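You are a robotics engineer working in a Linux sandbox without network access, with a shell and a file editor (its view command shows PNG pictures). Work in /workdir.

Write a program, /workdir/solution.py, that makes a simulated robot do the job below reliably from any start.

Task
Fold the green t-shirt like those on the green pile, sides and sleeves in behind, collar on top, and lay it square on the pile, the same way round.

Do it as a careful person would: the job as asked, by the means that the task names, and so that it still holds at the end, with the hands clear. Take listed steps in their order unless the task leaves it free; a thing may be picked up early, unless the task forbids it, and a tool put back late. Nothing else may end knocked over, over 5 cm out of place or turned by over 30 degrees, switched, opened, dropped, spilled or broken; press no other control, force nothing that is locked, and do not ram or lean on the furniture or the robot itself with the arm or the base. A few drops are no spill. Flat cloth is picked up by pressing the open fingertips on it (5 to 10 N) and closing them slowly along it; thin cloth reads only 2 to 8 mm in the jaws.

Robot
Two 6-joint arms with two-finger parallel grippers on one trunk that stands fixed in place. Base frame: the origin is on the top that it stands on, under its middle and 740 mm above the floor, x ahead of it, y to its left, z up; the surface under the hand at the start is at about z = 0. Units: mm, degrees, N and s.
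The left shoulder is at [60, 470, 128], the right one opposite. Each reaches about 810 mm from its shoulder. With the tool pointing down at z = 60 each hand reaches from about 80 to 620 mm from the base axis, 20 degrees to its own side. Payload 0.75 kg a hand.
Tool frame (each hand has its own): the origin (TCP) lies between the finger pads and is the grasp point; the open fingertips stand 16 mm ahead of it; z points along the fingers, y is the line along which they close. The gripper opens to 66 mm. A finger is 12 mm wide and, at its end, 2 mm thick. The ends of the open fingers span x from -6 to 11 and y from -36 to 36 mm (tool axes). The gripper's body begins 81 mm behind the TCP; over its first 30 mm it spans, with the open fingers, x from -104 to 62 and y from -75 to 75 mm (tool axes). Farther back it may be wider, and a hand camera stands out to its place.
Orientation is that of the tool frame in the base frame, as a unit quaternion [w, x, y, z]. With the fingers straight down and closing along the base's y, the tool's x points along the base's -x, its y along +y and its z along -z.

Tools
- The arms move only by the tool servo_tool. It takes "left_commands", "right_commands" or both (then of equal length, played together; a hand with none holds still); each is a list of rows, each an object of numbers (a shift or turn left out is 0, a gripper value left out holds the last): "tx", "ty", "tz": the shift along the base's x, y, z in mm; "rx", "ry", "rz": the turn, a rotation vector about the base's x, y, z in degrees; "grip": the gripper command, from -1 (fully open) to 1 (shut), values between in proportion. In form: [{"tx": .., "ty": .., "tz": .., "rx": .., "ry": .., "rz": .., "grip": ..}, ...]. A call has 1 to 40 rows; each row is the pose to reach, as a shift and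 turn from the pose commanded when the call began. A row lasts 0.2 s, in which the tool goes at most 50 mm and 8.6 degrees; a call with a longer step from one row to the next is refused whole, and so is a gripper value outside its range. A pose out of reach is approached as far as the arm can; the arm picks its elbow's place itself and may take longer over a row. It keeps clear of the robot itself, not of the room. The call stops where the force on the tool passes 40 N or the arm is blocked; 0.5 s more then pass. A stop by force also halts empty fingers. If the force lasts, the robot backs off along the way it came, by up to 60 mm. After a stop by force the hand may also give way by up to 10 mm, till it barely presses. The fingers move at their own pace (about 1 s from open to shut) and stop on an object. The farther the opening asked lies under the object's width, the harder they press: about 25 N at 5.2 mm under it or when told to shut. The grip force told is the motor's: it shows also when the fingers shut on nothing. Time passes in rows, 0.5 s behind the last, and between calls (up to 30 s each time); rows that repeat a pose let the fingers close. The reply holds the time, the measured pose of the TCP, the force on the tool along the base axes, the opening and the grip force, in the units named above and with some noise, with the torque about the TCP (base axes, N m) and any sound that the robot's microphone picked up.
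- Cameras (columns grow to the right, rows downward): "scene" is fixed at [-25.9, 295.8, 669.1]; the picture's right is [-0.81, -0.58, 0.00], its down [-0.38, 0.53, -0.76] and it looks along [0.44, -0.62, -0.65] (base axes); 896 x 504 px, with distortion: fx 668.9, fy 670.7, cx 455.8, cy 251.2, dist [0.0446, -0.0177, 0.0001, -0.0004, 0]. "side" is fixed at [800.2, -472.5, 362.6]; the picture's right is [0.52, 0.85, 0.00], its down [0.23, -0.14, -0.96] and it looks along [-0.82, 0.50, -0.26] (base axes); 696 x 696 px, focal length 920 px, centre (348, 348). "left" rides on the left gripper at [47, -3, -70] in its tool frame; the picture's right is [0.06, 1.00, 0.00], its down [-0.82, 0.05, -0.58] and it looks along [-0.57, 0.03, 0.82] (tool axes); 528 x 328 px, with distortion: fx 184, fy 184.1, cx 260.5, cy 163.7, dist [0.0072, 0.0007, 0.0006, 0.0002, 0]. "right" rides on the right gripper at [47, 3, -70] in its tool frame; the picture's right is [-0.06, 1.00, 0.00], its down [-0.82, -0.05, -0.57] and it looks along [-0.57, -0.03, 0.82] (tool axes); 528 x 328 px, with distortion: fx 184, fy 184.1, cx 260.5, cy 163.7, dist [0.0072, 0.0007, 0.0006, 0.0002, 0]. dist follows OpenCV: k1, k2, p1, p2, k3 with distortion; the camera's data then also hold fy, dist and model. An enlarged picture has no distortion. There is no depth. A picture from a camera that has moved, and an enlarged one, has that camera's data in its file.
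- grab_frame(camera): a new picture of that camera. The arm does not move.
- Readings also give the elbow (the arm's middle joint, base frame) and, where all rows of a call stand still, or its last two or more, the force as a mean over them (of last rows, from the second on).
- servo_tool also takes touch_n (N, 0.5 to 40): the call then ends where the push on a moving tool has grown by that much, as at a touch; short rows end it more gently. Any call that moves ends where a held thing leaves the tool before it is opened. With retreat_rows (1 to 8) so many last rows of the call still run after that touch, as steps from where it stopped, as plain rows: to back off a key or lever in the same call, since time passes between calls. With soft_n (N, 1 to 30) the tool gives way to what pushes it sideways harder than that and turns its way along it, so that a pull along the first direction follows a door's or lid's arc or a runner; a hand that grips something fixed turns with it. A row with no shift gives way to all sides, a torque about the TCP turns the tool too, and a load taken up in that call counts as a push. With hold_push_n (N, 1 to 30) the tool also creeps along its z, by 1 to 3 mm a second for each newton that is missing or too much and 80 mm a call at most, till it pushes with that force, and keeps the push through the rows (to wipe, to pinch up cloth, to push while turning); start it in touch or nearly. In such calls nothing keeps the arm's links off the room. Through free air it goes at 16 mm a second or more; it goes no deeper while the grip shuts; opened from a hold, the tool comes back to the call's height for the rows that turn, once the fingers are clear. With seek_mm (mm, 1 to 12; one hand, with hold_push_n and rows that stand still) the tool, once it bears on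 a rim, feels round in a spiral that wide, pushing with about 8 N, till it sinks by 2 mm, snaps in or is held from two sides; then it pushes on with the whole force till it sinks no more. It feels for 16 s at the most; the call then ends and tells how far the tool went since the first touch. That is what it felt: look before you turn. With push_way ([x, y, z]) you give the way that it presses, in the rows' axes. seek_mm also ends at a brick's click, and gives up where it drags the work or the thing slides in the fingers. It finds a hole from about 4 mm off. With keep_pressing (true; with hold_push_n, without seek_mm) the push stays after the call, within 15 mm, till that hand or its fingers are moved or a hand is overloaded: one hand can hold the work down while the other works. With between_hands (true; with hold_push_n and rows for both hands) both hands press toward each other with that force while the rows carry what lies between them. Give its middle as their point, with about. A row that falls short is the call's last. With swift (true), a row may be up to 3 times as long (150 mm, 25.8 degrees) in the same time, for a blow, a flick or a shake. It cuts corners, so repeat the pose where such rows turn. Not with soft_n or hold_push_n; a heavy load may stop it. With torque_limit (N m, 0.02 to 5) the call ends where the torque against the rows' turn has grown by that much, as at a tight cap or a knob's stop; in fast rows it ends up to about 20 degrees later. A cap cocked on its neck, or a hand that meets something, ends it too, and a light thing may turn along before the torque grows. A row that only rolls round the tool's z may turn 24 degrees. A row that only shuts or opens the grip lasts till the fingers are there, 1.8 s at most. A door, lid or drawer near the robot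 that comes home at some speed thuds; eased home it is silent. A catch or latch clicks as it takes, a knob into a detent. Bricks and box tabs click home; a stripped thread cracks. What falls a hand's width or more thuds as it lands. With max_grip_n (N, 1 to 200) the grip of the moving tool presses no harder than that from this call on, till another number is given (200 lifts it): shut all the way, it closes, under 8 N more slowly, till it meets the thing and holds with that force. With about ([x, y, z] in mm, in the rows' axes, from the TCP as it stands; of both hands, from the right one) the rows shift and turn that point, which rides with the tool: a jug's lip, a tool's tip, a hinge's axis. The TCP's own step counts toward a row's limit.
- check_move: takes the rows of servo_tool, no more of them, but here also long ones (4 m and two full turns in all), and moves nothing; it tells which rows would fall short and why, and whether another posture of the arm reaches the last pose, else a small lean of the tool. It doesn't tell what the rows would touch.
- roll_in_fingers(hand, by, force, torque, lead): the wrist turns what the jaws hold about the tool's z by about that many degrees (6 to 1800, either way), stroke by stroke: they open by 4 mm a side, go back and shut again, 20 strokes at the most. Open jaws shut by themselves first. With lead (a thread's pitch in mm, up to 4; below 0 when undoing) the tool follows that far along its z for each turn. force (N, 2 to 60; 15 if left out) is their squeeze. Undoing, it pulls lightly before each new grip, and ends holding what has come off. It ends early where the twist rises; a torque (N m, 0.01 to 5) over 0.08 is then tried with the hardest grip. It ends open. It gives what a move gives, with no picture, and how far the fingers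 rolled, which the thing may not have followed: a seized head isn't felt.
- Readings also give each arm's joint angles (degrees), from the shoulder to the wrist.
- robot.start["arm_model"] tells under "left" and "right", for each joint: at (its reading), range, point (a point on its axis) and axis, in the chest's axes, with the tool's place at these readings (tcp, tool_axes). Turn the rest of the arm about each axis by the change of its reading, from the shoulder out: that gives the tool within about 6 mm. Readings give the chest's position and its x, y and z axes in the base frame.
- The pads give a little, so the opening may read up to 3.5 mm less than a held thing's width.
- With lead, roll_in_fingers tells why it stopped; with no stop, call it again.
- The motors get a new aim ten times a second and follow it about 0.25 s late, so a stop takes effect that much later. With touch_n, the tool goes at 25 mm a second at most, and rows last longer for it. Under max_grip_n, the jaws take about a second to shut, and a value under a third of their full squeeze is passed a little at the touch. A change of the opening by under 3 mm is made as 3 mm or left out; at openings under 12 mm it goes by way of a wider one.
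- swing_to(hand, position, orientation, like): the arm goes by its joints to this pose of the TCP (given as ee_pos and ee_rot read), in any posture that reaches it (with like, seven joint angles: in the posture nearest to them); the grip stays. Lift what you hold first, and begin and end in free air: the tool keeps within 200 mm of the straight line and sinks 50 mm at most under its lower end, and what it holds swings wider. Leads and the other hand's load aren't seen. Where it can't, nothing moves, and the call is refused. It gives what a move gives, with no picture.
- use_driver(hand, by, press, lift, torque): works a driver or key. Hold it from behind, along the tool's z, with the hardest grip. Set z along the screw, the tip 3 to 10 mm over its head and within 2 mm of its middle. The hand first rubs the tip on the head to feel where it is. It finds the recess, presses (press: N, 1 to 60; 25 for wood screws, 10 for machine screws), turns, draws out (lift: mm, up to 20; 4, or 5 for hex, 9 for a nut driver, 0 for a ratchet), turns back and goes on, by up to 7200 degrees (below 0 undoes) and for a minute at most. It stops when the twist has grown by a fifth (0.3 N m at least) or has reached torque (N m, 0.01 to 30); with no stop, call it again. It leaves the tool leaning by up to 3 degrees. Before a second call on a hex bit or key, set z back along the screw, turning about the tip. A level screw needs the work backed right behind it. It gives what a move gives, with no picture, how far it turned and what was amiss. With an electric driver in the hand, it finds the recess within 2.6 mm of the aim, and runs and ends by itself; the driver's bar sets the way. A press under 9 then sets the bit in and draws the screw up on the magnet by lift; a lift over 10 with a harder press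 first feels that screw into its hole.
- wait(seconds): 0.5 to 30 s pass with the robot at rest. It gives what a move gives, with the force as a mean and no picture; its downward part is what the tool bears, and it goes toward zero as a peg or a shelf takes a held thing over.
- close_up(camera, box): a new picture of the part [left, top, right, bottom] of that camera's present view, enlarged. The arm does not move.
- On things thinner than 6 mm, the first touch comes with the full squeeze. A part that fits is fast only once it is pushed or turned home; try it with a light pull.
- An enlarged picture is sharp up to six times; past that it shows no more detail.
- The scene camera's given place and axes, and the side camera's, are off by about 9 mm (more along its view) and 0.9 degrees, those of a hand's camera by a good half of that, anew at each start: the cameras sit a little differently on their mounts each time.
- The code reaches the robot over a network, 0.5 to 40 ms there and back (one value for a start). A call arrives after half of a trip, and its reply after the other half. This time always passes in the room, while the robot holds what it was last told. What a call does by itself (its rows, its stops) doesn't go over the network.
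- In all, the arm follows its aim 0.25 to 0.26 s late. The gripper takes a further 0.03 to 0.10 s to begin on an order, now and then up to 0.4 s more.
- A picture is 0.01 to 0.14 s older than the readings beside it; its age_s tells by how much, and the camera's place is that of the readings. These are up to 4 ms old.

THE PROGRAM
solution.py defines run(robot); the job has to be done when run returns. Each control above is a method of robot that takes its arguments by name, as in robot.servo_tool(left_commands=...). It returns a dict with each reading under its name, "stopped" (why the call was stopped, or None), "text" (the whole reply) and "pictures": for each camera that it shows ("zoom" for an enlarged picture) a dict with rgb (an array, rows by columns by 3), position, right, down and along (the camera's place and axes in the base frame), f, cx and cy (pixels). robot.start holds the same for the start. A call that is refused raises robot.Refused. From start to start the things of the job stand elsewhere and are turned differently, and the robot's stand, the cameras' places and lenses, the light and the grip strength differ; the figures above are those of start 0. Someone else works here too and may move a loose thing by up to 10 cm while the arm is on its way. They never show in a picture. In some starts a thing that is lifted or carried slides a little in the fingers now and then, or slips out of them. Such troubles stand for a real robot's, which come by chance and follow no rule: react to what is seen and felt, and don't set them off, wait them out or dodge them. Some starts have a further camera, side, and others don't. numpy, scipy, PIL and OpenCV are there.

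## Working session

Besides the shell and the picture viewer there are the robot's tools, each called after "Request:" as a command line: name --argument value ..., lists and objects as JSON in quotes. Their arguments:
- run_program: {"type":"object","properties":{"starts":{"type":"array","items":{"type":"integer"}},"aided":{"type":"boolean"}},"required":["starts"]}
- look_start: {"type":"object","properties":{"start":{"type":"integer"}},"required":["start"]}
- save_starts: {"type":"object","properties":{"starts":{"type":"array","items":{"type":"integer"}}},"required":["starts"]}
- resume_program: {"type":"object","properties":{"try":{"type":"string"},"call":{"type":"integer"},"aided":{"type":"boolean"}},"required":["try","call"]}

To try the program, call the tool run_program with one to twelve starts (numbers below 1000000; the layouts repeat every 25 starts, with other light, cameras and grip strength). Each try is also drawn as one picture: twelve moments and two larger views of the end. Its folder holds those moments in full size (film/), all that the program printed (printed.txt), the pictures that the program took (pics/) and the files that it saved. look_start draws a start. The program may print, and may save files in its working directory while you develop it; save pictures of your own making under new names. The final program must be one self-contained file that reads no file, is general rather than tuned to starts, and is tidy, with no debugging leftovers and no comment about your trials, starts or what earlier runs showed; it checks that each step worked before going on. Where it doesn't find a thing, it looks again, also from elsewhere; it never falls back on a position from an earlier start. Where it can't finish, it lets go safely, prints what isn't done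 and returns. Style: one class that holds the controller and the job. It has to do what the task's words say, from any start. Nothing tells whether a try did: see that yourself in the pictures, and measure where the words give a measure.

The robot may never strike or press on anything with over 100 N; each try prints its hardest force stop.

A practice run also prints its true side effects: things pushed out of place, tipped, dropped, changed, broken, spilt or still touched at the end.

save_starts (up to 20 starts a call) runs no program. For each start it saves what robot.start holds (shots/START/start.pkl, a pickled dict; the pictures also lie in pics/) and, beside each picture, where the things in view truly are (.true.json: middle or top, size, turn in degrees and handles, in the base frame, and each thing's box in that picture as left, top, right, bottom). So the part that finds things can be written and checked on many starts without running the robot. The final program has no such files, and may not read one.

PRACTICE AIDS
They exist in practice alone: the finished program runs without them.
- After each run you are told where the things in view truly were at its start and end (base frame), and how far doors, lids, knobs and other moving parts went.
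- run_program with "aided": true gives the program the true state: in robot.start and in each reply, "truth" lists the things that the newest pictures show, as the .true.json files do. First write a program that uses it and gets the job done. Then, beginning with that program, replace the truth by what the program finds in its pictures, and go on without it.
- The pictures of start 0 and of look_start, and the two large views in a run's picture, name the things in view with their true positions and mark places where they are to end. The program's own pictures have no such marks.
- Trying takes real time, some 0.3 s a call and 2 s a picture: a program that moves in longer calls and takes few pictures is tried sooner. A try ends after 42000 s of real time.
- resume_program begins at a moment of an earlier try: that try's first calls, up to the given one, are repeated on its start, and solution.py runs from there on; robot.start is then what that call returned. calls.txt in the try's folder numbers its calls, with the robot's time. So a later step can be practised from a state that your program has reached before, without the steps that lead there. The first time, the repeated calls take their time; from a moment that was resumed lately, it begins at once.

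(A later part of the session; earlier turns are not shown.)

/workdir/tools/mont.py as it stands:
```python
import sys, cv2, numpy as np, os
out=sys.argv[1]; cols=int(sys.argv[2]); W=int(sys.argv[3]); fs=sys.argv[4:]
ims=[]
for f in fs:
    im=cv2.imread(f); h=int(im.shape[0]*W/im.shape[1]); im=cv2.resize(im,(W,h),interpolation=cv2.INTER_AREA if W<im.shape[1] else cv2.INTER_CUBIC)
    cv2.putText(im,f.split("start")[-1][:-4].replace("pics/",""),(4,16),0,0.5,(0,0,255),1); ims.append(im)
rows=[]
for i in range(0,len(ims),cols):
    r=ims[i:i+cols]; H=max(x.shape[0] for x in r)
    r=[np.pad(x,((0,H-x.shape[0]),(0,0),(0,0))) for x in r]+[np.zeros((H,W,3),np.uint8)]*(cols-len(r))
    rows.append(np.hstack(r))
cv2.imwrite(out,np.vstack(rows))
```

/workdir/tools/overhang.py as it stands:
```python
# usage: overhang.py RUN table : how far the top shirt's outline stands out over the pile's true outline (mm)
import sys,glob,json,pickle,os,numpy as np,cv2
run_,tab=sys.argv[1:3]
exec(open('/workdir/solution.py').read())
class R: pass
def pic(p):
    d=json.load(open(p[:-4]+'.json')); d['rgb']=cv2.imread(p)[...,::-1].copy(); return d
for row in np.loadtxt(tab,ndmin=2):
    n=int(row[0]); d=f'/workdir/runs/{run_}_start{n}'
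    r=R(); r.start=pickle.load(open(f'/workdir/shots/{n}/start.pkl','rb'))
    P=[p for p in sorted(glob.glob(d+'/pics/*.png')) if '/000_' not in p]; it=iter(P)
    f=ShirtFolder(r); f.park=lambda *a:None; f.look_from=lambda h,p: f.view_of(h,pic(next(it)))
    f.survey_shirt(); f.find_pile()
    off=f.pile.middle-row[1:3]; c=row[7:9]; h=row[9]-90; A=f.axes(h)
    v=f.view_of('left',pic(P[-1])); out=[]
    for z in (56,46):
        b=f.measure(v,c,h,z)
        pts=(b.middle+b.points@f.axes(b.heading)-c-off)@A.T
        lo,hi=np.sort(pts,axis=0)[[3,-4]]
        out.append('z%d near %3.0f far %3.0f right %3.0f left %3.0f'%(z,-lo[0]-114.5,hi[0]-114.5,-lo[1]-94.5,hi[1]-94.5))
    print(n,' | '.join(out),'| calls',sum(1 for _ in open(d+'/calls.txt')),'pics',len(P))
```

View /workdir/view/m.jpg

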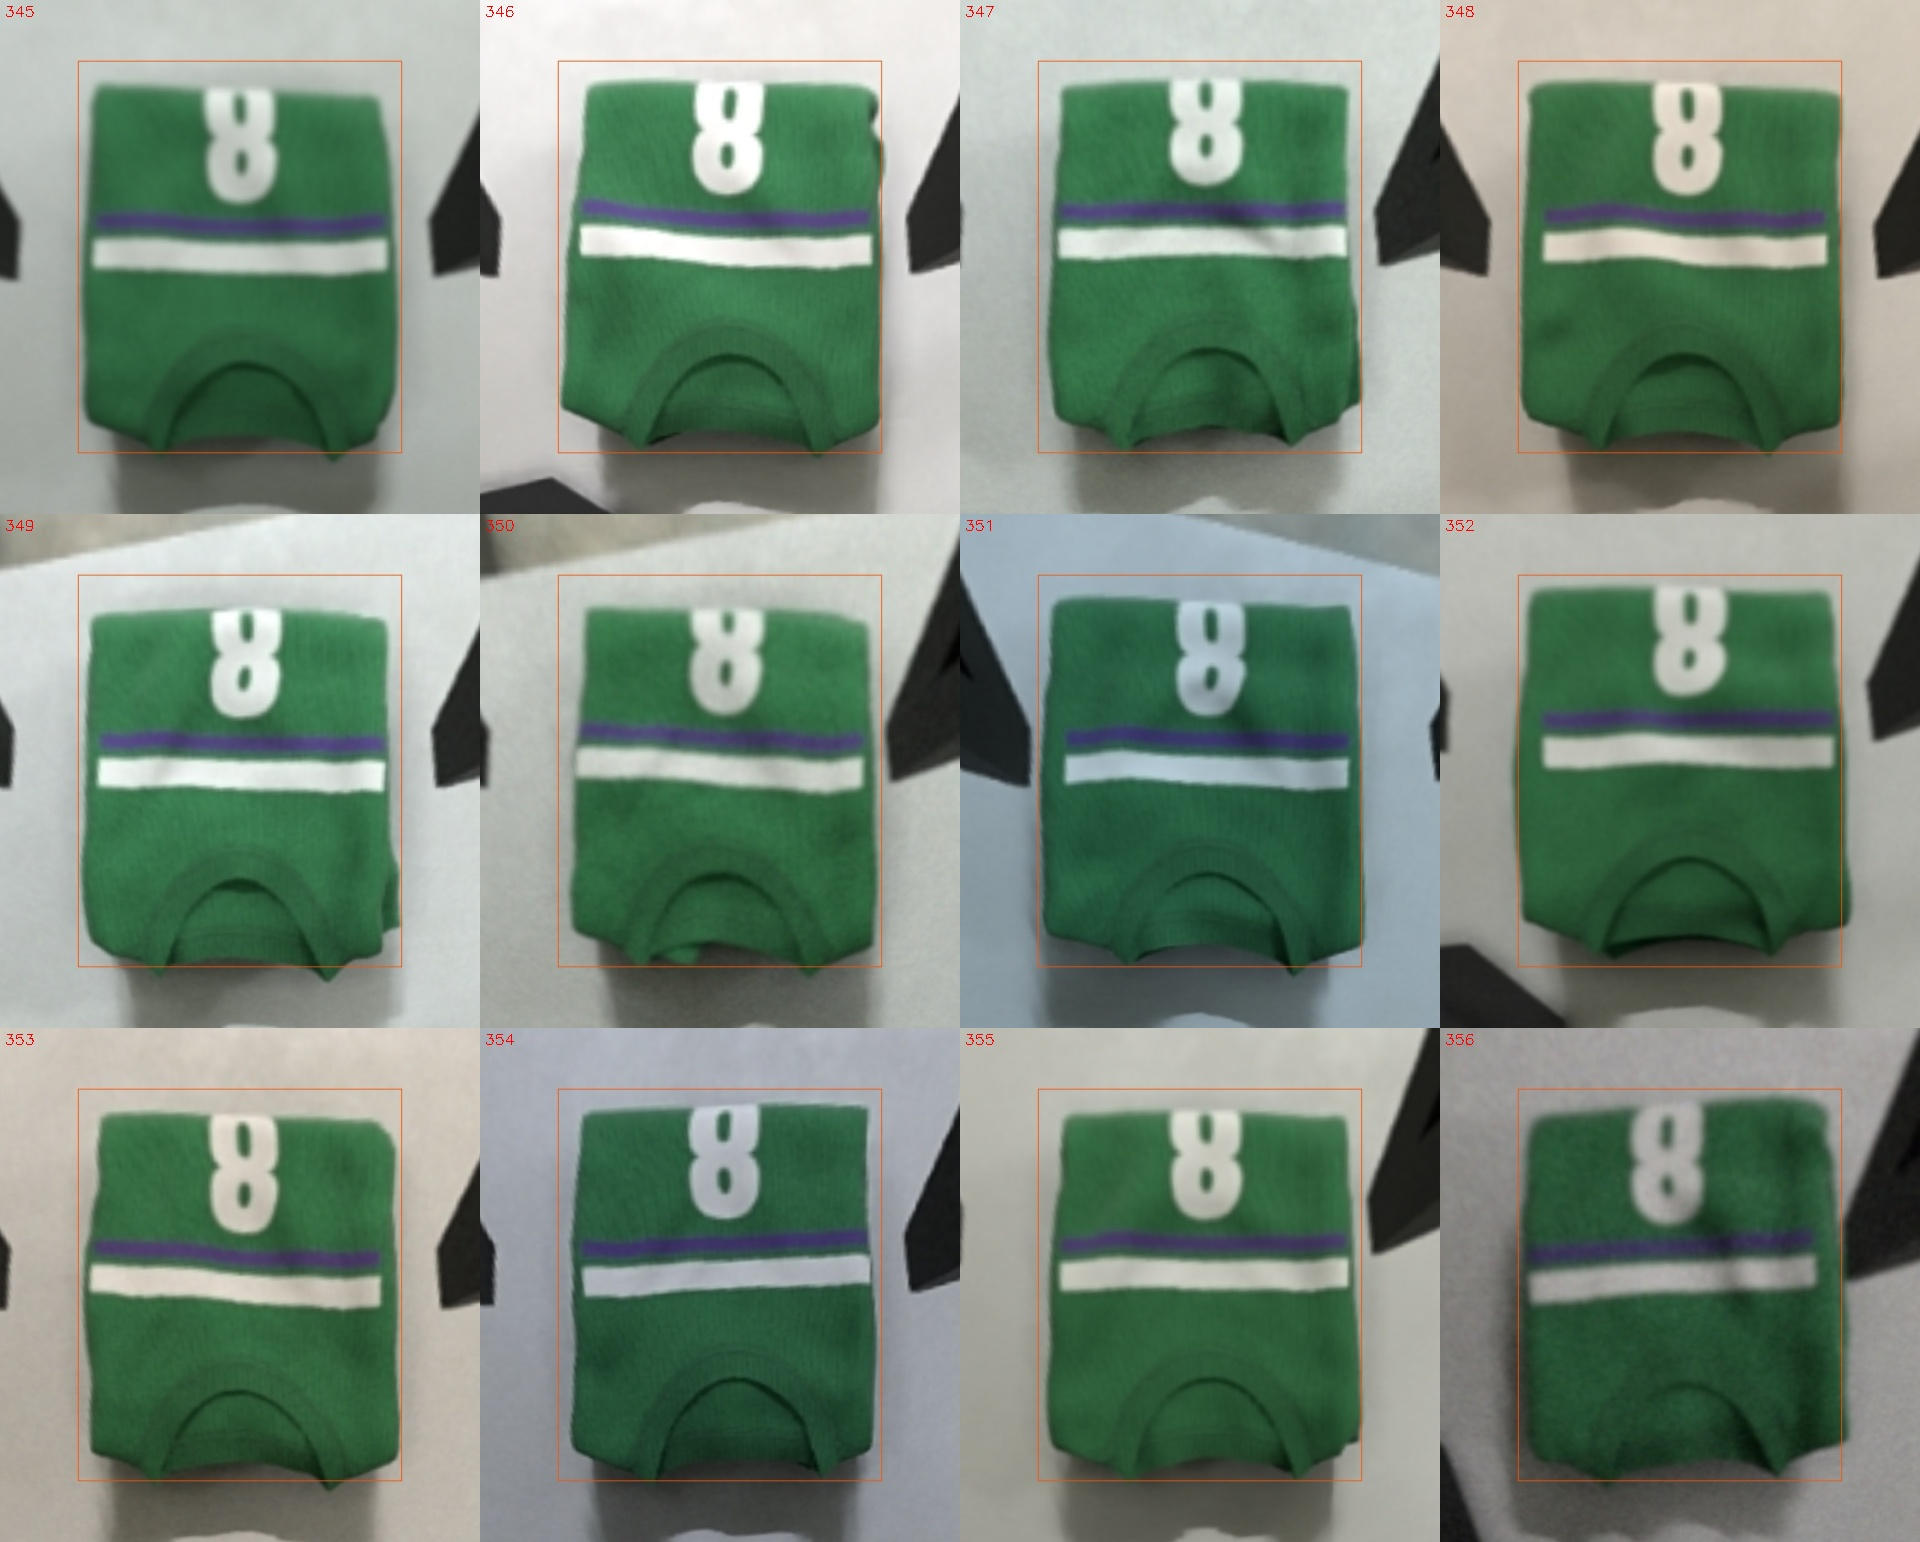

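```bash
cd /workdir && python3 - <<'E'
import glob,cv2,numpy as np,os
tiles=[]
for d in sorted(glob.glob('runs/169_start*')+glob.glob('runs/171_start*')):
    P=[p for p in sorted(glob.glob(d+'/pics/*.png')) if '/000_' not in p]
    seq=''.join(os.path.basename(p).split('_')[1][0] for p in P)
    calls=''.join({'servo_tool':'s','wait':'','grab_frame':'|'}[l.split()[3]] for l in open(d+'/calls.txt'))
    print(d[-3:],seq,[len(x) for x in calls.split('|')][9:])
    im=cv2.imread(sorted(glob.glob(d+'/film/*.png'))[-2]); f=im.astype(float)
    g=((f[...,1]-np.maximum(f[...,0],f[...,2]))/(f[...,1]+12)>0.2).astype(np.uint8)
    n,l,st,c=cv2.connectedComponentsWithStats(cv2.morphologyEx(g,cv2.MORPH_CLOSE,np.ones((25,25))))
    if n<2: continue
    k=1+st[1:,4].argmax(); t=cv2.getRectSubPix(im,(320,220),tuple(map(float,c[k])))
    cv2.putText(t,d[-3:],(4,16),0,.6,(0,0,255),2); tiles.append(t)
while len(tiles)%6: tiles.append(tiles[0]*0)
cv2.imwrite('view/m2.jpg',np.vstack([np.hstack(tiles[i:i+6]) for i in range(0,len(tiles),6)]))
E
cmp solution.py runs/171_start356/solution.py && cmp solution.py src/final_169.py && echo same; grep -n "open(\|imwrite\|truth\|pickle\|print(" solution.py; grep -n "#" solution.py | grep -v "# ---" | cut -c1-150; python3 -m pyflakes solution.py 2>&1 | head; grep -c "^class " solution.py
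```

```text
333 rrrrrllllllllllrrrrlrlrrllrrllll [2, 1, 1, 1, 1, 7, 2, 7, 1, 1, 0, 1, 0, 10, 6, 2, 8, 1, 1, 0, 17, 18, 10, 1]
334 rrrrrllllllllllrrrrlrlrrllrrllll [2, 1, 1, 1, 1, 7, 2, 7, 1, 1, 0, 1, 0, 10, 6, 2, 8, 1, 1, 0, 17, 18, 10, 1]
335 rrrrrlllllllllrrrrlrlrrllrrllll [2, 1, 1, 1, 7, 2, 7, 1, 1, 0, 1, 0, 10, 6, 2, 8, 1, 1, 0, 17, 18, 10, 1]
336 rrrrrlllllllllrrrrlrlrrllrrllll [2, 1, 1, 1, 7, 2, 7, 1, 1, 0, 1, 0, 10, 6, 2, 8, 1, 1, 0, 17, 10, 10, 1]
337 rrrrrlllllllllrrrrlrlrrllrrllll [2, 1, 1, 1, 7, 2, 7, 1, 1, 0, 1, 0, 10, 6, 2, 8, 1, 1, 0, 17, 18, 10, 1]
338 rrrrrllllllllllrrrrlrlrrllrrllll [2, 1, 1, 1, 1, 7, 2, 7, 1, 1, 0, 1, 0, 10, 6, 2, 8, 1, 1, 0, 17, 18, 10, 1]
339 rrrrrlllllllllrrrrlrlrrllrrlllll [2, 1, 1, 1, 7, 2, 7, 1, 1, 0, 1, 0, 10, 6, 2, 8, 1, 1, 0, 17, 18, 10, 10, 1]
340 rrrrrllllllllllrrrrlrlrrllrrllll [2, 1, 1, 1, 1, 7, 2, 7, 1, 1, 0, 1, 0, 10, 6, 2, 8, 1, 1, 0, 17, 10, 10, 1]
341 rrrrrllllllllllrrrrlrlrrllrrllll [2, 1, 1, 1, 1, 7, 2, 7, 1, 1, 0, 1, 0, 10, 6, 2, 8, 1, 1, 0, 17, 18, 10, 1]
342 rrrrrlllllllllrrrrlrlrrllrrllll [2, 1, 1, 1, 7, 2, 7, 1, 1, 0, 1, 0, 10, 6, 2, 8, 1, 1, 0, 17, 10, 10, 1]
343 rrrrrlllllllllrrrrlrlrrllrrllll [2, 1, 1, 1, 7, 2, 7, 1, 1, 0, 1, 0, 10, 6, 2, 8, 1, 1, 0, 17, 10, 10, 1]
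344 rrrrrllllllllllrrrrlrlrrllrrllll [2, 1, 1, 1, 1, 7, 2, 7, 1, 1, 0, 1, 0, 10, 6, 2, 8, 1, 1, 0, 17, 10, 10, 1]
345 rrrrrlllllllllrrrrlrlrrllrrllll [2, 1, 1, 1, 7, 2, 7, 1, 1, 0, 1, 0, 10, 6, 2, 8, 1, 1, 0, 17, 18, 10, 1]
346 rrrrrlllllllllrrrrlrlrrllrrllll [2, 1, 1, 1, 7, 2, 7, 1, 1, 0, 1, 0, 10, 6, 2, 8, 1, 1, 0, 17, 18, 10, 1]
347 rrrrrlllllllllrrrrlrlrrllrrllll [2, 1, 1, 1, 7, 2, 7, 1, 1, 0, 1, 0, 10, 6, 2, 8, 1, 1, 0, 17, 10, 10, 1]
348 rrrrrllllllllllrrrrlrlrrllrrllll [2, 1, 1, 1, 1, 7, 2, 7, 1, 1, 0, 1, 0, 10, 6, 2, 8, 1, 1, 0, 17, 10, 10, 1]
349 rrrrrlllllllllrrrrlrlrrllrrllll [2, 1, 1, 1, 7, 2, 7, 1, 1, 0, 1, 0, 10, 6, 2, 8, 1, 1, 0, 17, 10, 10, 1]
350 rrrrrlllllllllrrrrlrlrrllrrllll [2, 1, 1, 1, 7, 2, 7, 1, 1, 0, 1, 0, 10, 6, 2, 8, 1, 1, 0, 17, 18, 10, 1]
351 rrrrrllllllllllrrrrlrlrrllrrllll [2, 1, 1, 1, 1, 7, 2, 7, 1, 1, 0, 1, 0, 10, 6, 2, 8, 1, 1, 0, 17, 10, 10, 1]
352 rrrrrlllllllllrrrrlrlrrllrrllll [2, 1, 1, 1, 7, 2, 7, 1, 1, 0, 1, 0, 10, 6, 2, 8, 1, 1, 0, 17, 10, 10, 1]
353 rrrrrlllllllllrrrrlrlrrllrrllll [2, 1, 1, 1, 7, 2, 7, 1, 1, 0, 1, 0, 10, 6, 2, 8, 1, 1, 0, 17, 18, 10, 1]
354 rrrrrlllllllllrrrrlrlrrllrrllll [2, 1, 1, 1, 7, 2, 7, 1, 1, 0, 1, 0, 10, 6, 2, 8, 1, 1, 0, 17, 18, 10, 1]
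355 rrrrrlllllllllrrrrlrlrrllrrllll [2, 1, 1, 1, 7, 2, 7, 1, 1, 0, 1, 0, 10, 6, 2, 8, 1, 1, 0, 17, 10, 10, 1]
356 rrrrrllllllllllrrrrlrlrrllrrllll [2, 1, 1, 1, 1, 7, 2, 7, 1, 1, 0, 1, 0, 10, 6, 2, 8, 1, 1, 0, 17, 10, 10, 1]
same
935:                print(f"Stopped: {error}. Not done: {', '.join(name for name, _ in steps[index:])}.")
941:            print("The shirt lies folded on the pile.")
19:TIP = 16.0            # fingertips ahead of the TCP
21:STEP = 2.0            # mesh of the grids on which pictures are measured
22:CLOTH_Z = 2.5         # height at which the border of flat cloth is seen
23:WRIST_BEND = 116.0    # the wrist bends no farther than this
24:ELBOW_ROOM = 65.0     # an elbow swings no farther out than this beyond its shoulder, clear of a wall
26:EASE = 2.0                                  # a side's fold lies this far outside the pile's width, for its bend
27:SLANT = {"left": 0.077, "right": 0.055}     # a cuff swings this much toward the neck, or the hem would lag and flare
28:CUFF_BITE = {"left": 16.0, "right": 20.0}   # it is pinched this far in from its edge
29:CUFF_DROP = 37.0                            # and let go this high, clear of the layers under it
30:HEM_SHORT = 28.0                            # the hem is laid this far short of the neck's tips
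31:HOLD_BACK = 48.0                            # the folded shirt is held this far behind the neck's tips
32:BITE = 35.0                                 # and this far in from its sides
33:TAUT = 8.0, 15.0                            # each hand draws it outward this far to carry it and to lay it down
34:RELEASE = 22.0                              # it is let go this high over the pile
35:STROKE = 20.0                               # and its top is felt for from this height
36:SLACK = 4.0                                 # stroked sideways, it stays this far behind the fingertips
37:SAG = {"left": 0.0, "right": 8.0}           # the right arm is stretched out there and sinks as it moves
38:WORK_SPOT = np.array([258.0, -135.0])       # both hands can take the folded shirt here
39:PILE_SPOT = 145.0, 5.0                      # y and heading at which both hands reach over the pile
41:# Half the outline of a t-shirt, (along from its middle toward the hem, across), as a first guess for the fit:
42:# neck line, shoulder, the cuff's two ends, armpit, hem corner.
47:# Expected size of an arm's errors: six joint zeros, then the turn and shift of its camera on the mount.
57:        self.links, self.mount, self.errors = {}, {}, {}    # each arm's model, its camera's mount, their errors
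58:        self.aim, self.yaw = {}, {}                         # the pose and yaw that each hand was last sent to
59:        self.taken = {}                                     # for each hand that holds cloth, where it took it
60:        self.shirt = self.packet = self.narrowest = None    # the open shirt, the folded one, its narrower half's width
61:        self.pile = self.top = None                         # the pile's box and its height
794:        # Drawn toward the shoulder, the fingertips tend to climb the pile; pushed away, they would jam on the table.
864:        for _ in range(2):      # a second move takes out the lag of the first
871:        # Aimed back by their lag, the hands rise without dragging the cloth along.
913:            if abs(whole.heading - pile.heading) < 10:      # the top shirt's slant is not that of the pile under it
python3.13: No module named pyflakes
1
```

View /workdir/view/m2.jpg

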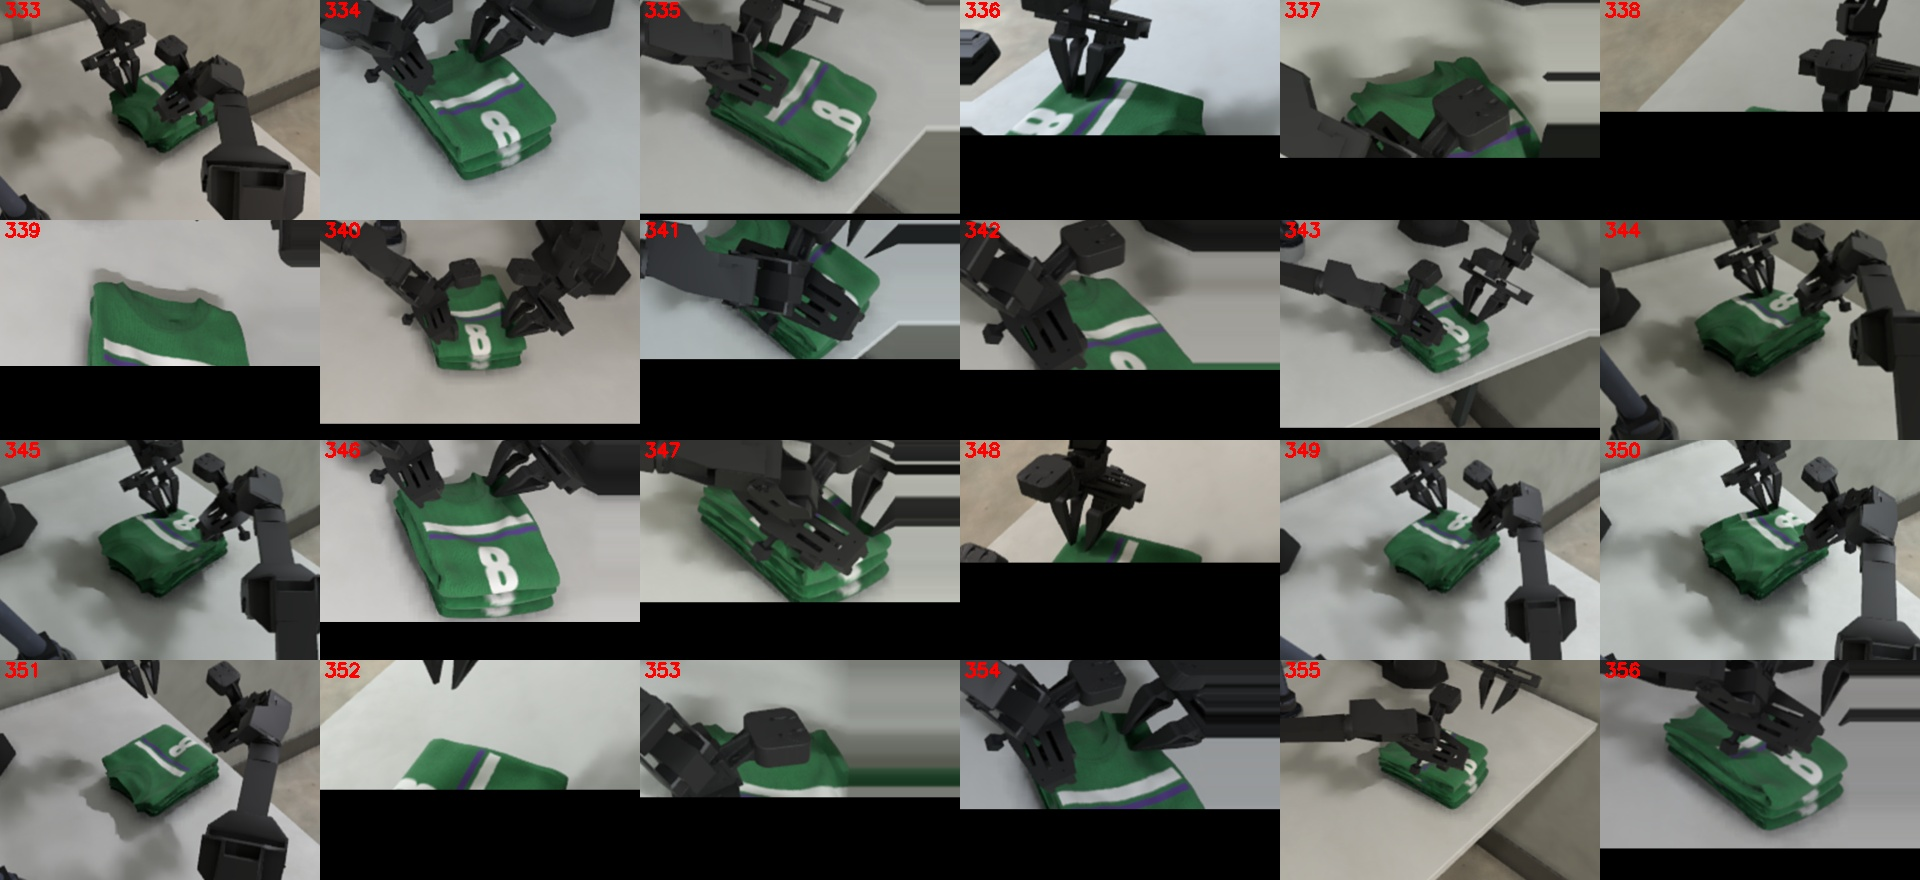

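Request:
run_program --starts '[357,48213,107769,233902,318456,402371,555118,619284,730049,846677,901530,987661]'

```text
start 357: the program ran to its end; ended at 257 s after 160 calls; force stops 0; side effects: none; picture: runs/173_start357/film.png
truly, at the start (base frame, mm): green t-shirt middle [279.0, -100.0, 2.0], its own corners (two of the hem, then the upper outer ends) [[510.0, 67.0, 2.0], [510.0, -266.0, 2.0], [164.0, -352.0, 3.0], [164.0, 152.0, 3.0]], the middle of its top edge [76.0, -100.0, 2.0], 100% lying open; folded green t-shirt middle [357.0, 386.0, 31.0], turned 81.0 degrees; folded green t-shirt middle [360.0, 399.0, 10.0], turned 79.0 degrees
truly, at the end (base frame, mm): green t-shirt middle [356.0, 389.0, 53.0], its own corners (two of the hem, then the upper outer ends) [[260.0, 390.0, 48.0], [265.0, 430.0, 46.0], [325.0, 353.0, 51.0], [335.0, 447.0, 59.0]], the middle of its top edge [254.0, 403.0, 46.0], 25% lying open; folded green t-shirt middle [352.0, 384.0, 31.0], turned 79.0 degrees; folded green t-shirt middle [352.0, 392.0, 10.0], turned 78.0 degrees
The shirt lies folded on the pile.

start 48213: the program ran to its end; ended at 252 s after 163 calls; force stops 0; side effects: none; picture: runs/173_start48213/film.png
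truly, at the start (base frame, mm): green t-shirt middle [279.0, -100.0, 2.0], its own corners (two of the hem, then the upper outer ends) [[510.0, 67.0, 2.0], [511.0, -266.0, 2.0], [164.0, -352.0, 3.0], [164.0, 153.0, 3.0]], the middle of its top edge [76.0, -100.0, 2.0], 100% lying open; folded green t-shirt middle [296.0, 381.0, 31.0], turned 73.0 degrees; folded green t-shirt middle [301.0, 388.0, 10.0], turned 70.0 degrees
truly, at the end (base frame, mm): green t-shirt middle [294.0, 376.0, 53.0], its own corners (two of the hem, then the upper outer ends) [[210.0, 398.0, 50.0], [207.0, 441.0, 43.0], [249.0, 342.0, 51.0], [284.0, 430.0, 55.0]], the middle of its top edge [196.0, 414.0, 44.0], 27% lying open; folded green t-shirt middle [291.0, 381.0, 31.0], turned 71.0 degrees; folded green t-shirt middle [292.0, 380.0, 10.0], turned 69.0 degrees
The shirt lies folded on the pile.

start 107769: the program ran to its end; ended at 254 s after 163 calls; force stops 0; side effects: none; picture: runs/173_start107769/film.png
truly, at the start (base frame, mm): green t-shirt middle [279.0, -100.0, 2.0], its own corners (two of the hem, then the upper outer ends) [[510.0, 67.0, 2.0], [511.0, -266.0, 2.0], [164.0, -352.0, 3.0], [164.0, 153.0, 3.0]], the middle of its top edge [76.0, -100.0, 2.0], 100% lying open; folded green t-shirt middle [350.0, 352.0, 31.0], turned 58.0 degrees; folded green t-shirt middle [357.0, 354.0, 10.0], turned 55.0 degrees
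truly, at the end (base frame, mm): green t-shirt middle [340.0, 343.0, 53.0], its own corners (two of the hem, then the upper outer ends) [[247.0, 376.0, 49.0], [268.0, 410.0, 47.0], [293.0, 312.0, 53.0], [345.0, 397.0, 58.0]], the middle of its top edge [251.0, 401.0, 47.0], 27% lying open; folded green t-shirt middle [338.0, 345.0, 31.0], turned 56.0 degrees; folded green t-shirt middle [341.0, 343.0, 10.0], turned 55.0 degrees
The shirt lies folded on the pile.

start 233902: the program ran to its end; ended at 261 s after 168 calls; force stops 0; side effects: none; picture: runs/173_start233902/film.png
truly, at the start (base frame, mm): green t-shirt middle [279.0, -100.0, 2.0], its own corners (two of the hem, then the upper outer ends) [[510.0, 67.0, 2.0], [510.0, -266.0, 2.0], [164.0, -352.0, 3.0], [164.0, 152.0, 3.0]], the middle of its top edge [76.0, -100.0, 2.0], 100% lying open; folded green t-shirt middle [247.0, 269.0, 31.0], turned 85.0 degrees; folded green t-shirt middle [249.0, 282.0, 10.0], turned 83.0 degrees
truly, at the end (base frame, mm): green t-shirt middle [252.0, 260.0, 54.0], its own corners (two of the hem, then the upper outer ends) [[151.0, 244.0, 53.0], [166.0, 272.0, 55.0], [216.0, 205.0, 51.0], [236.0, 300.0, 54.0]], the middle of its top edge [154.0, 282.0, 60.0], 25% lying open; folded green t-shirt middle [249.0, 269.0, 31.0], turned 84.0 degrees; folded green t-shirt middle [248.0, 275.0, 10.0], turned 83.0 degrees
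The shirt lies folded on the pile.

start 318456: the program ran to its end; ended at 253 s after 163 calls; force stops 0; side effects: none; picture: runs/173_start318456/film.png
truly, at the start (base frame, mm): green t-shirt middle [279.0, -100.0, 2.0], its own corners (two of the hem, then the upper outer ends) [[510.0, 67.0, 2.0], [511.0, -266.0, 2.0], [164.0, -352.0, 3.0], [164.0, 153.0, 3.0]], the middle of its top edge [76.0, -100.0, 2.0], 100% lying open; folded green t-shirt middle [317.0, 309.0, 31.0], turned 115.0 degrees; folded green t-shirt middle [315.0, 319.0, 10.0], turned 113.0 degrees
truly, at the end (base frame, mm): green t-shirt middle [330.0, 318.0, 53.0], its own corners (two of the hem, then the upper outer ends) [[255.0, 265.0, 50.0], [228.0, 298.0, 48.0], [322.0, 256.0, 51.0], [274.0, 358.0, 56.0]], the middle of its top edge [231.0, 270.0, 43.0], 27% lying open; folded green t-shirt middle [321.0, 317.0, 10.0], turned 112.0 degrees
The shirt lies folded on the pile.

start 402371: the program ran to its end; ended at 282 s after 188 calls; force stops 0; side effects: none; picture: runs/173_start402371/film.png
truly, at the start (base frame, mm): green t-shirt middle [279.0, -100.0, 2.0], its own corners (two of the hem, then the upper outer ends) [[510.0, 67.0, 2.0], [510.0, -266.0, 2.0], [164.0, -352.0, 3.0], [164.0, 152.0, 3.0]], the middle of its top edge [76.0, -100.0, 2.0], 100% lying open; folded green t-shirt middle [261.0, 280.0, 31.0], turned 80.0 degrees; folded green t-shirt middle [265.0, 292.0, 10.0], turned 77.0 degrees
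truly, at the end (base frame, mm): green t-shirt middle [266.0, 275.0, 54.0], its own corners (two of the hem, then the upper outer ends) [[180.0, 288.0, 48.0], [181.0, 324.0, 43.0], [227.0, 213.0, 52.0], [238.0, 348.0, 59.0]], the middle of its top edge [164.0, 307.0, 44.0], 25% lying open; folded green t-shirt middle [261.0, 280.0, 31.0], turned 78.0 degrees; folded green t-shirt middle [262.0, 286.0, 10.0], turned 77.0 degrees
The shirt lies folded on the pile.

start 555118: the program ran to its end; ended at 265 s after 168 calls; force stops 0; side effects: none; picture: runs/173_start555118/film.png
truly, at the start (base frame, mm): green t-shirt middle [279.0, -100.0, 2.0], its own corners (two of the hem, then the upper outer ends) [[510.0, 67.0, 2.0], [510.0, -266.0, 2.0], [164.0, -352.0, 3.0], [164.0, 152.0, 3.0]], the middle of its top edge [76.0, -100.0, 2.0], 100% lying open; folded green t-shirt middle [400.0, 289.0, 31.0], turned 96.0 degrees; folded green t-shirt middle [398.0, 293.0, 10.0], turned 94.0 degrees
truly, at the end (base frame, mm): green t-shirt middle [408.0, 295.0, 54.0], its own corners (two of the hem, then the upper outer ends) [[311.0, 260.0, 49.0], [308.0, 332.0, 47.0], [396.0, 241.0, 55.0], [377.0, 345.0, 61.0]], the middle of its top edge [310.0, 280.0, 48.0], 24% lying open; folded green t-shirt middle [406.0, 293.0, 31.0], turned 95.0 degrees; folded green t-shirt middle [402.0, 291.0, 10.0], turned 94.0 degrees
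The shirt lies folded on the pile.

start 619284: the program ran to its end; ended at 257 s after 171 calls; force stops 0; side effects: none; picture: runs/173_start619284/film.png
truly, at the start (base frame, mm): green t-shirt middle [279.0, -100.0, 2.0], its own corners (two of the hem, then the upper outer ends) [[510.0, 67.0, 2.0], [511.0, -266.0, 2.0], [164.0, -352.0, 3.0], [164.0, 153.0, 3.0]], the middle of its top edge [76.0, -100.0, 2.0], 100% lying open; folded green t-shirt middle [271.0, 291.0, 31.0], turned 74.0 degrees; folded green t-shirt middle [276.0, 299.0, 10.0], turned 71.0 degrees
truly, at the end (base frame, mm): green t-shirt middle [272.0, 292.0, 53.0], its own corners (two of the hem, then the upper outer ends) [[188.0, 317.0, 58.0], [202.0, 372.0, 47.0], [216.0, 250.0, 51.0], [269.0, 358.0, 60.0]], the middle of its top edge [168.0, 321.0, 49.0], 26% lying open; folded green t-shirt middle [265.0, 289.0, 31.0], turned 72.0 degrees; folded green t-shirt middle [266.0, 292.0, 10.0], turned 71.0 degrees
The shirt lies folded on the pile.

start 730049: the program ran to its end; ended at 256 s after 160 calls; force stops 0; side effects: none; picture: runs/173_start730049/film.png
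truly, at the start (base frame, mm): green t-shirt middle [279.0, -100.0, 2.0], its own corners (two of the hem, then the upper outer ends) [[510.0, 67.0, 2.0], [510.0, -266.0, 2.0], [164.0, -352.0, 3.0], [164.0, 152.0, 3.0]], the middle of its top edge [76.0, -100.0, 2.0], 100% lying open; folded green t-shirt middle [381.0, 242.0, 31.0], turned 80.0 degrees; folded green t-shirt middle [385.0, 255.0, 10.0], turned 78.0 degrees
truly, at the end (base frame, mm): green t-shirt middle [388.0, 243.0, 53.0], its own corners (two of the hem, then the upper outer ends) [[288.0, 205.0, 48.0], [297.0, 306.0, 53.0], [374.0, 208.0, 47.0], [377.0, 274.0, 51.0]], the middle of its top edge [287.0, 274.0, 45.0], 28% lying open; folded green t-shirt middle [383.0, 244.0, 31.0], turned 80.0 degrees; folded green t-shirt middle [382.0, 250.0, 10.0], turned 79.0 degrees
The shirt lies folded on the pile.

start 846677: the program ran to its end; ended at 244 s after 160 calls; force stops 0; side effects: none; picture: runs/173_start846677/film.png
truly, at the start (base frame, mm): green t-shirt middle [279.0, -100.0, 2.0], its own corners (two of the hem, then the upper outer ends) [[510.0, 67.0, 2.0], [510.0, -266.0, 2.0], [164.0, -352.0, 3.0], [164.0, 152.0, 3.0]], the middle of its top edge [76.0, -100.0, 2.0], 100% lying open; folded green t-shirt middle [247.0, 269.0, 31.0], turned 85.0 degrees; folded green t-shirt middle [249.0, 282.0, 10.0], turned 83.0 degrees
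truly, at the end (base frame, mm): green t-shirt middle [254.0, 266.0, 53.0], its own corners (two of the hem, then the upper outer ends) [[162.0, 268.0, 49.0], [165.0, 324.0, 44.0], [220.0, 212.0, 51.0], [232.0, 333.0, 58.0]], the middle of its top edge [155.0, 286.0, 44.0], 25% lying open; folded green t-shirt middle [249.0, 268.0, 31.0], turned 83.0 degrees; folded green t-shirt middle [249.0, 275.0, 10.0], turned 82.0 degrees
The shirt lies folded on the pile.

start 901530: the program ran to its end; ended at 263 s after 168 calls; force stops 0; side effects: none; picture: runs/173_start901530/film.png
truly, at the start (base frame, mm): green t-shirt middle [279.0, -100.0, 2.0], its own corners (two of the hem, then the upper outer ends) [[510.0, 67.0, 2.0], [511.0, -266.0, 2.0], [164.0, -352.0, 3.0], [164.0, 153.0, 3.0]], the middle of its top edge [76.0, -100.0, 2.0], 100% lying open; folded green t-shirt middle [358.0, 378.0, 31.0], turned 93.0 degrees; folded green t-shirt middle [357.0, 385.0, 10.0], turned 91.0 degrees
truly, at the end (base frame, mm): green t-shirt middle [375.0, 378.0, 53.0], its own corners (two of the hem, then the upper outer ends) [[289.0, 361.0, 43.0], [307.0, 457.0, 53.0], [333.0, 334.0, 51.0], [350.0, 403.0, 52.0]], the middle of its top edge [260.0, 375.0, 43.0], 27% lying open; folded green t-shirt middle [358.0, 379.0, 31.0], turned 92.0 degrees; folded green t-shirt middle [356.0, 380.0, 10.0], turned 90.0 degrees
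The shirt lies folded on the pile.

start 987661: the program ran to its end; ended at 280 s after 180 calls; force stops 0; side effects: none; picture: runs/173_start987661/film.png
truly, at the start (base frame, mm): green t-shirt middle [279.0, -100.0, 2.0], its own corners (two of the hem, then the upper outer ends) [[510.0, 67.0, 2.0], [511.0, -266.0, 2.0], [164.0, -352.0, 3.0], [164.0, 153.0, 3.0]], the middle of its top edge [76.0, -100.0, 2.0], 100% lying open; folded green t-shirt middle [305.0, 345.0, 31.0], turned 92.0 degrees; folded green t-shirt middle [306.0, 352.0, 10.0], turned 90.0 degrees
truly, at the end (base frame, mm): green t-shirt middle [315.0, 345.0, 53.0], its own corners (two of the hem, then the upper outer ends) [[228.0, 339.0, 50.0], [208.0, 385.0, 45.0], [284.0, 290.0, 51.0], [294.0, 409.0, 56.0]], the middle of its top edge [212.0, 352.0, 46.0], 25% lying open; folded green t-shirt middle [309.0, 344.0, 31.0], turned 90.0 degrees; folded green t-shirt middle [308.0, 346.0, 10.0], turned 89.0 degrees
The shirt lies folded on the pile.
```

Request:
save_starts --starts '[357,48213,107769,233902,318456,402371,555118,619284,730049,846677,901530,987661]'

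```text
shots/357: start.pkl, pics/000_scene.true.json, pics/000_right.true.json, pics/000_left.true.json, pics/000_side.true.json
shots/48213: start.pkl, pics/000_scene.true.json, pics/000_right.true.json, pics/000_left.true.json, pics/000_side.true.json
shots/107769: start.pkl, pics/000_scene.true.json, pics/000_right.true.json, pics/000_left.true.json, pics/000_side.true.json
shots/233902: start.pkl, pics/000_scene.true.json, pics/000_right.true.json, pics/000_left.true.json, pics/000_side.true.json
shots/318456: start.pkl, pics/000_scene.true.json, pics/000_right.true.json, pics/000_left.true.json, pics/000_side.true.json
shots/402371: start.pkl, pics/000_scene.true.json, pics/000_right.true.json, pics/000_left.true.json, pics/000_side.true.json
shots/555118: start.pkl, pics/000_scene.true.json, pics/000_right.true.json, pics/000_left.true.json, pics/000_side.true.json
shots/619284: start.pkl, pics/000_scene.true.json, pics/000_right.true.json, pics/000_left.true.json, pics/000_side.true.json
shots/730049: start.pkl, pics/000_scene.true.json, pics/000_right.true.json, pics/000_left.true.json, pics/000_side.true.json
shots/846677: start.pkl, pics/000_scene.true.json, pics/000_right.true.json, pics/000_left.true.json, pics/000_side.true.json
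shots/901530: start.pkl, pics/000_scene.true.json, pics/000_right.true.json, pics/000_left.true.json, pics/000_side.true.json
shots/987661: start.pkl, pics/000_scene.true.json, pics/000_right.true.json, pics/000_left.true.json, pics/000_side.true.json
```

```bash
cd /workdir && cat > view/t173.txt <<'E'
357 357 386 356 389 254 403 352 384 79
48213 296 381 294 376 196 414 291 381 71
107769 350 352 340 343 251 401 338 345 56
233902 247 269 252 260 154 282 249 269 84
318456 317 309 330 318 231 270 321 317 112
402371 261 280 266 275 164 307 261 280 78
555118 400 289 408 295 310 280 406 293 95
619284 271 291 272 292 168 321 265 289 72
730049 381 242 388 243 287 274 383 244 80
846677 247 269 254 266 155 286 249 268 83
901530 358 378 375 378 260 375 358 379 92
987661 305 345 315 345 212 352 309 344 90
E
python3 tools/judge.py 173 view/t173.txt; python3 tools/overhang.py 173 view/t173.txt; python3 tools/mont.py view/m.jpg 4 480 $(awk '{print "view/j/start"$1".jpg"}' view/t173.txt); python3 - <<'E'
import glob,os
for d in sorted(glob.glob('runs/173_start*')):
    calls=''.join({'servo_tool':'s','wait':'','grab_frame':'|'}[l.split()[3]] for l in open(d+'/calls.txt'))
    print(d[14:],[len(x) for x in calls.split('|')][9:])
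E
```

```text
357 stack 214x183 (pile 225x175) turn  0.0 | true mid   3   6 neck -100  -0 | pile moved 5
48213 stack 218x182 (pile 222x176) turn -1.0 | true mid   4  -4 neck -101   0 | pile moved 5
107769 stack 224x185 (pile 224x179) turn  0.0 | true mid   3  -1 neck -103  -2 | pile moved 14
233902 stack 218x176 (pile 228x179) turn  2.0 | true mid   4  -9 neck  -96   3 | pile moved 2
318456 stack 226x183 (pile 224x180) turn  3.5 | true mid   9  -2 neck -101 -10 | pile moved 9
402371 stack 224x173 (pile 226x177) turn  0.0 | true mid   6  -4 neck -100   6 | pile moved 0
555118 stack 213x182 (pile 220x176) turn  0.5 | true mid   2   2 neck  -97  -5 | pile moved 7
619284 stack 220x174 (pile 222x175) turn -3.0 | true mid   6   5 neck -102   0 | pile moved 6
730049 stack 222x201 (pile 227x181) turn  1.0 | true mid   5  -0 neck -100  13 | pile moved 3
846677 stack 216x175 (pile 224x178) turn  0.0 | true mid   5  -1 neck  -95   6 | pile moved 2
901530 stack 232x181 (pile 221x178) turn  0.0 | true mid  17  -2 neck  -98  -1 | pile moved 1
987661 stack 216x175 (pile 224x177) turn -1.0 | true mid   6   1 neck  -97   8 | pile moved 4
357 z56 near  -3 far -16 right  -5 left   4 | z46 near  -3 far -10 right  -3 left   8 | calls 160 pics 31
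48213 z56 near  -3 far -14 right   0 left  -1 | z46 near  -1 far  -8 right   2 left   3 | calls 163 pics 32
107769 z56 near   3 far -14 right  -2 left   1 | z46 near   5 far  -8 right  -0 left   3 | calls 163 pics 32
233902 z56 near  -2 far -13 right   5 left -10 | z46 near  -2 far  -7 right   7 left  -6 | calls 168 pics 31
318456 z56 near   1 far  -6 right   4 left  -5 | z46 near   3 far  -0 right   6 left  -1 | calls 163 pics 32
402371 z56 near  -1 far  -8 right  -1 left -10 | z46 near   1 far  -2 right   1 left  -8 | calls 188 pics 32
555118 z56 near  -3 far -18 right   1 left  -2 | z46 near  -3 far -12 right   3 left   0 | calls 168 pics 31
619284 z56 near  -1 far -10 right -10 left   7 | z46 near  -1 far  -4 right  -8 left   9 | calls 171 pics 32
730049 z56 near   3 far -16 right   9 left   8 | z46 near   3 far -10 right  13 left  12 | calls 160 pics 31
846677 z56 near  -3 far -14 right  -6 left  -3 | z46 near  -3 far  -8 right  -4 left   1 | calls 160 pics 31
901530 z56 near  -4 far   3 right  -0 left   1 | z46 near  -2 far   9 right   2 left   3 | calls 168 pics 31
987661 z56 near  -3 far -12 right  -6 left   3 | z46 near  -3 far  -6 right  -4 left   5 | calls 180 pics 32
107769 [2, 1, 1, 1, 1, 7, 2, 7, 1, 1, 0, 1, 0, 10, 6, 2, 8, 1, 1, 0, 17, 10, 10, 1]
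233902 [2, 1, 1, 1, 7, 2, 7, 1, 1, 0, 1, 0, 10, 6, 2, 8, 1, 1, 0, 17, 18, 10, 1]
318456 [2, 1, 1, 1, 1, 7, 2, 7, 1, 1, 0, 1, 0, 10, 6, 2, 8, 1, 1, 0, 17, 10, 10, 1]
357 [2, 1, 1, 1, 7, 2, 7, 1, 1, 0, 1, 0, 10, 6, 2, 8, 1, 1, 0, 17, 10, 10, 1]
402371 [2, 1, 1, 1, 7, 2, 7, 1, 1, 0, 1, 0, 10, 6, 2, 8, 1, 1, 0, 17, 18, 18, 10, 1]
48213 [2, 1, 1, 1, 1, 7, 2, 7, 1, 1, 0, 1, 0, 10, 6, 2, 8, 1, 1, 0, 17, 10, 10, 1]
555118 [2, 1, 1, 1, 7, 2, 7, 1, 1, 0, 1, 0, 10, 6, 2, 8, 1, 1, 0, 17, 18, 10, 1]
619284 [2, 1, 1, 1, 1, 7, 2, 7, 1, 1, 0, 1, 0, 10, 6, 2, 8, 1, 1, 0, 17, 18, 10, 1]
730049 [2, 1, 1, 1, 7, 2, 7, 1, 1, 0, 1, 0, 10, 6, 2, 8, 1, 1, 0, 17, 10, 10, 1]
846677 [2, 1, 1, 1, 7, 2, 7, 1, 1, 0, 1, 0, 10, 6, 2, 8, 1, 1, 0, 17, 10, 10, 1]
901530 [2, 1, 1, 1, 7, 2, 7, 1, 1, 0, 1, 0, 10, 6, 2, 8, 1, 1, 0, 17, 18, 10, 1]
987661 [2, 1, 1, 1, 7, 2, 7, 1, 1, 0, 1, 0, 10, 6, 2, 8, 1, 1, 0, 17, 18, 10, 10, 1]
```

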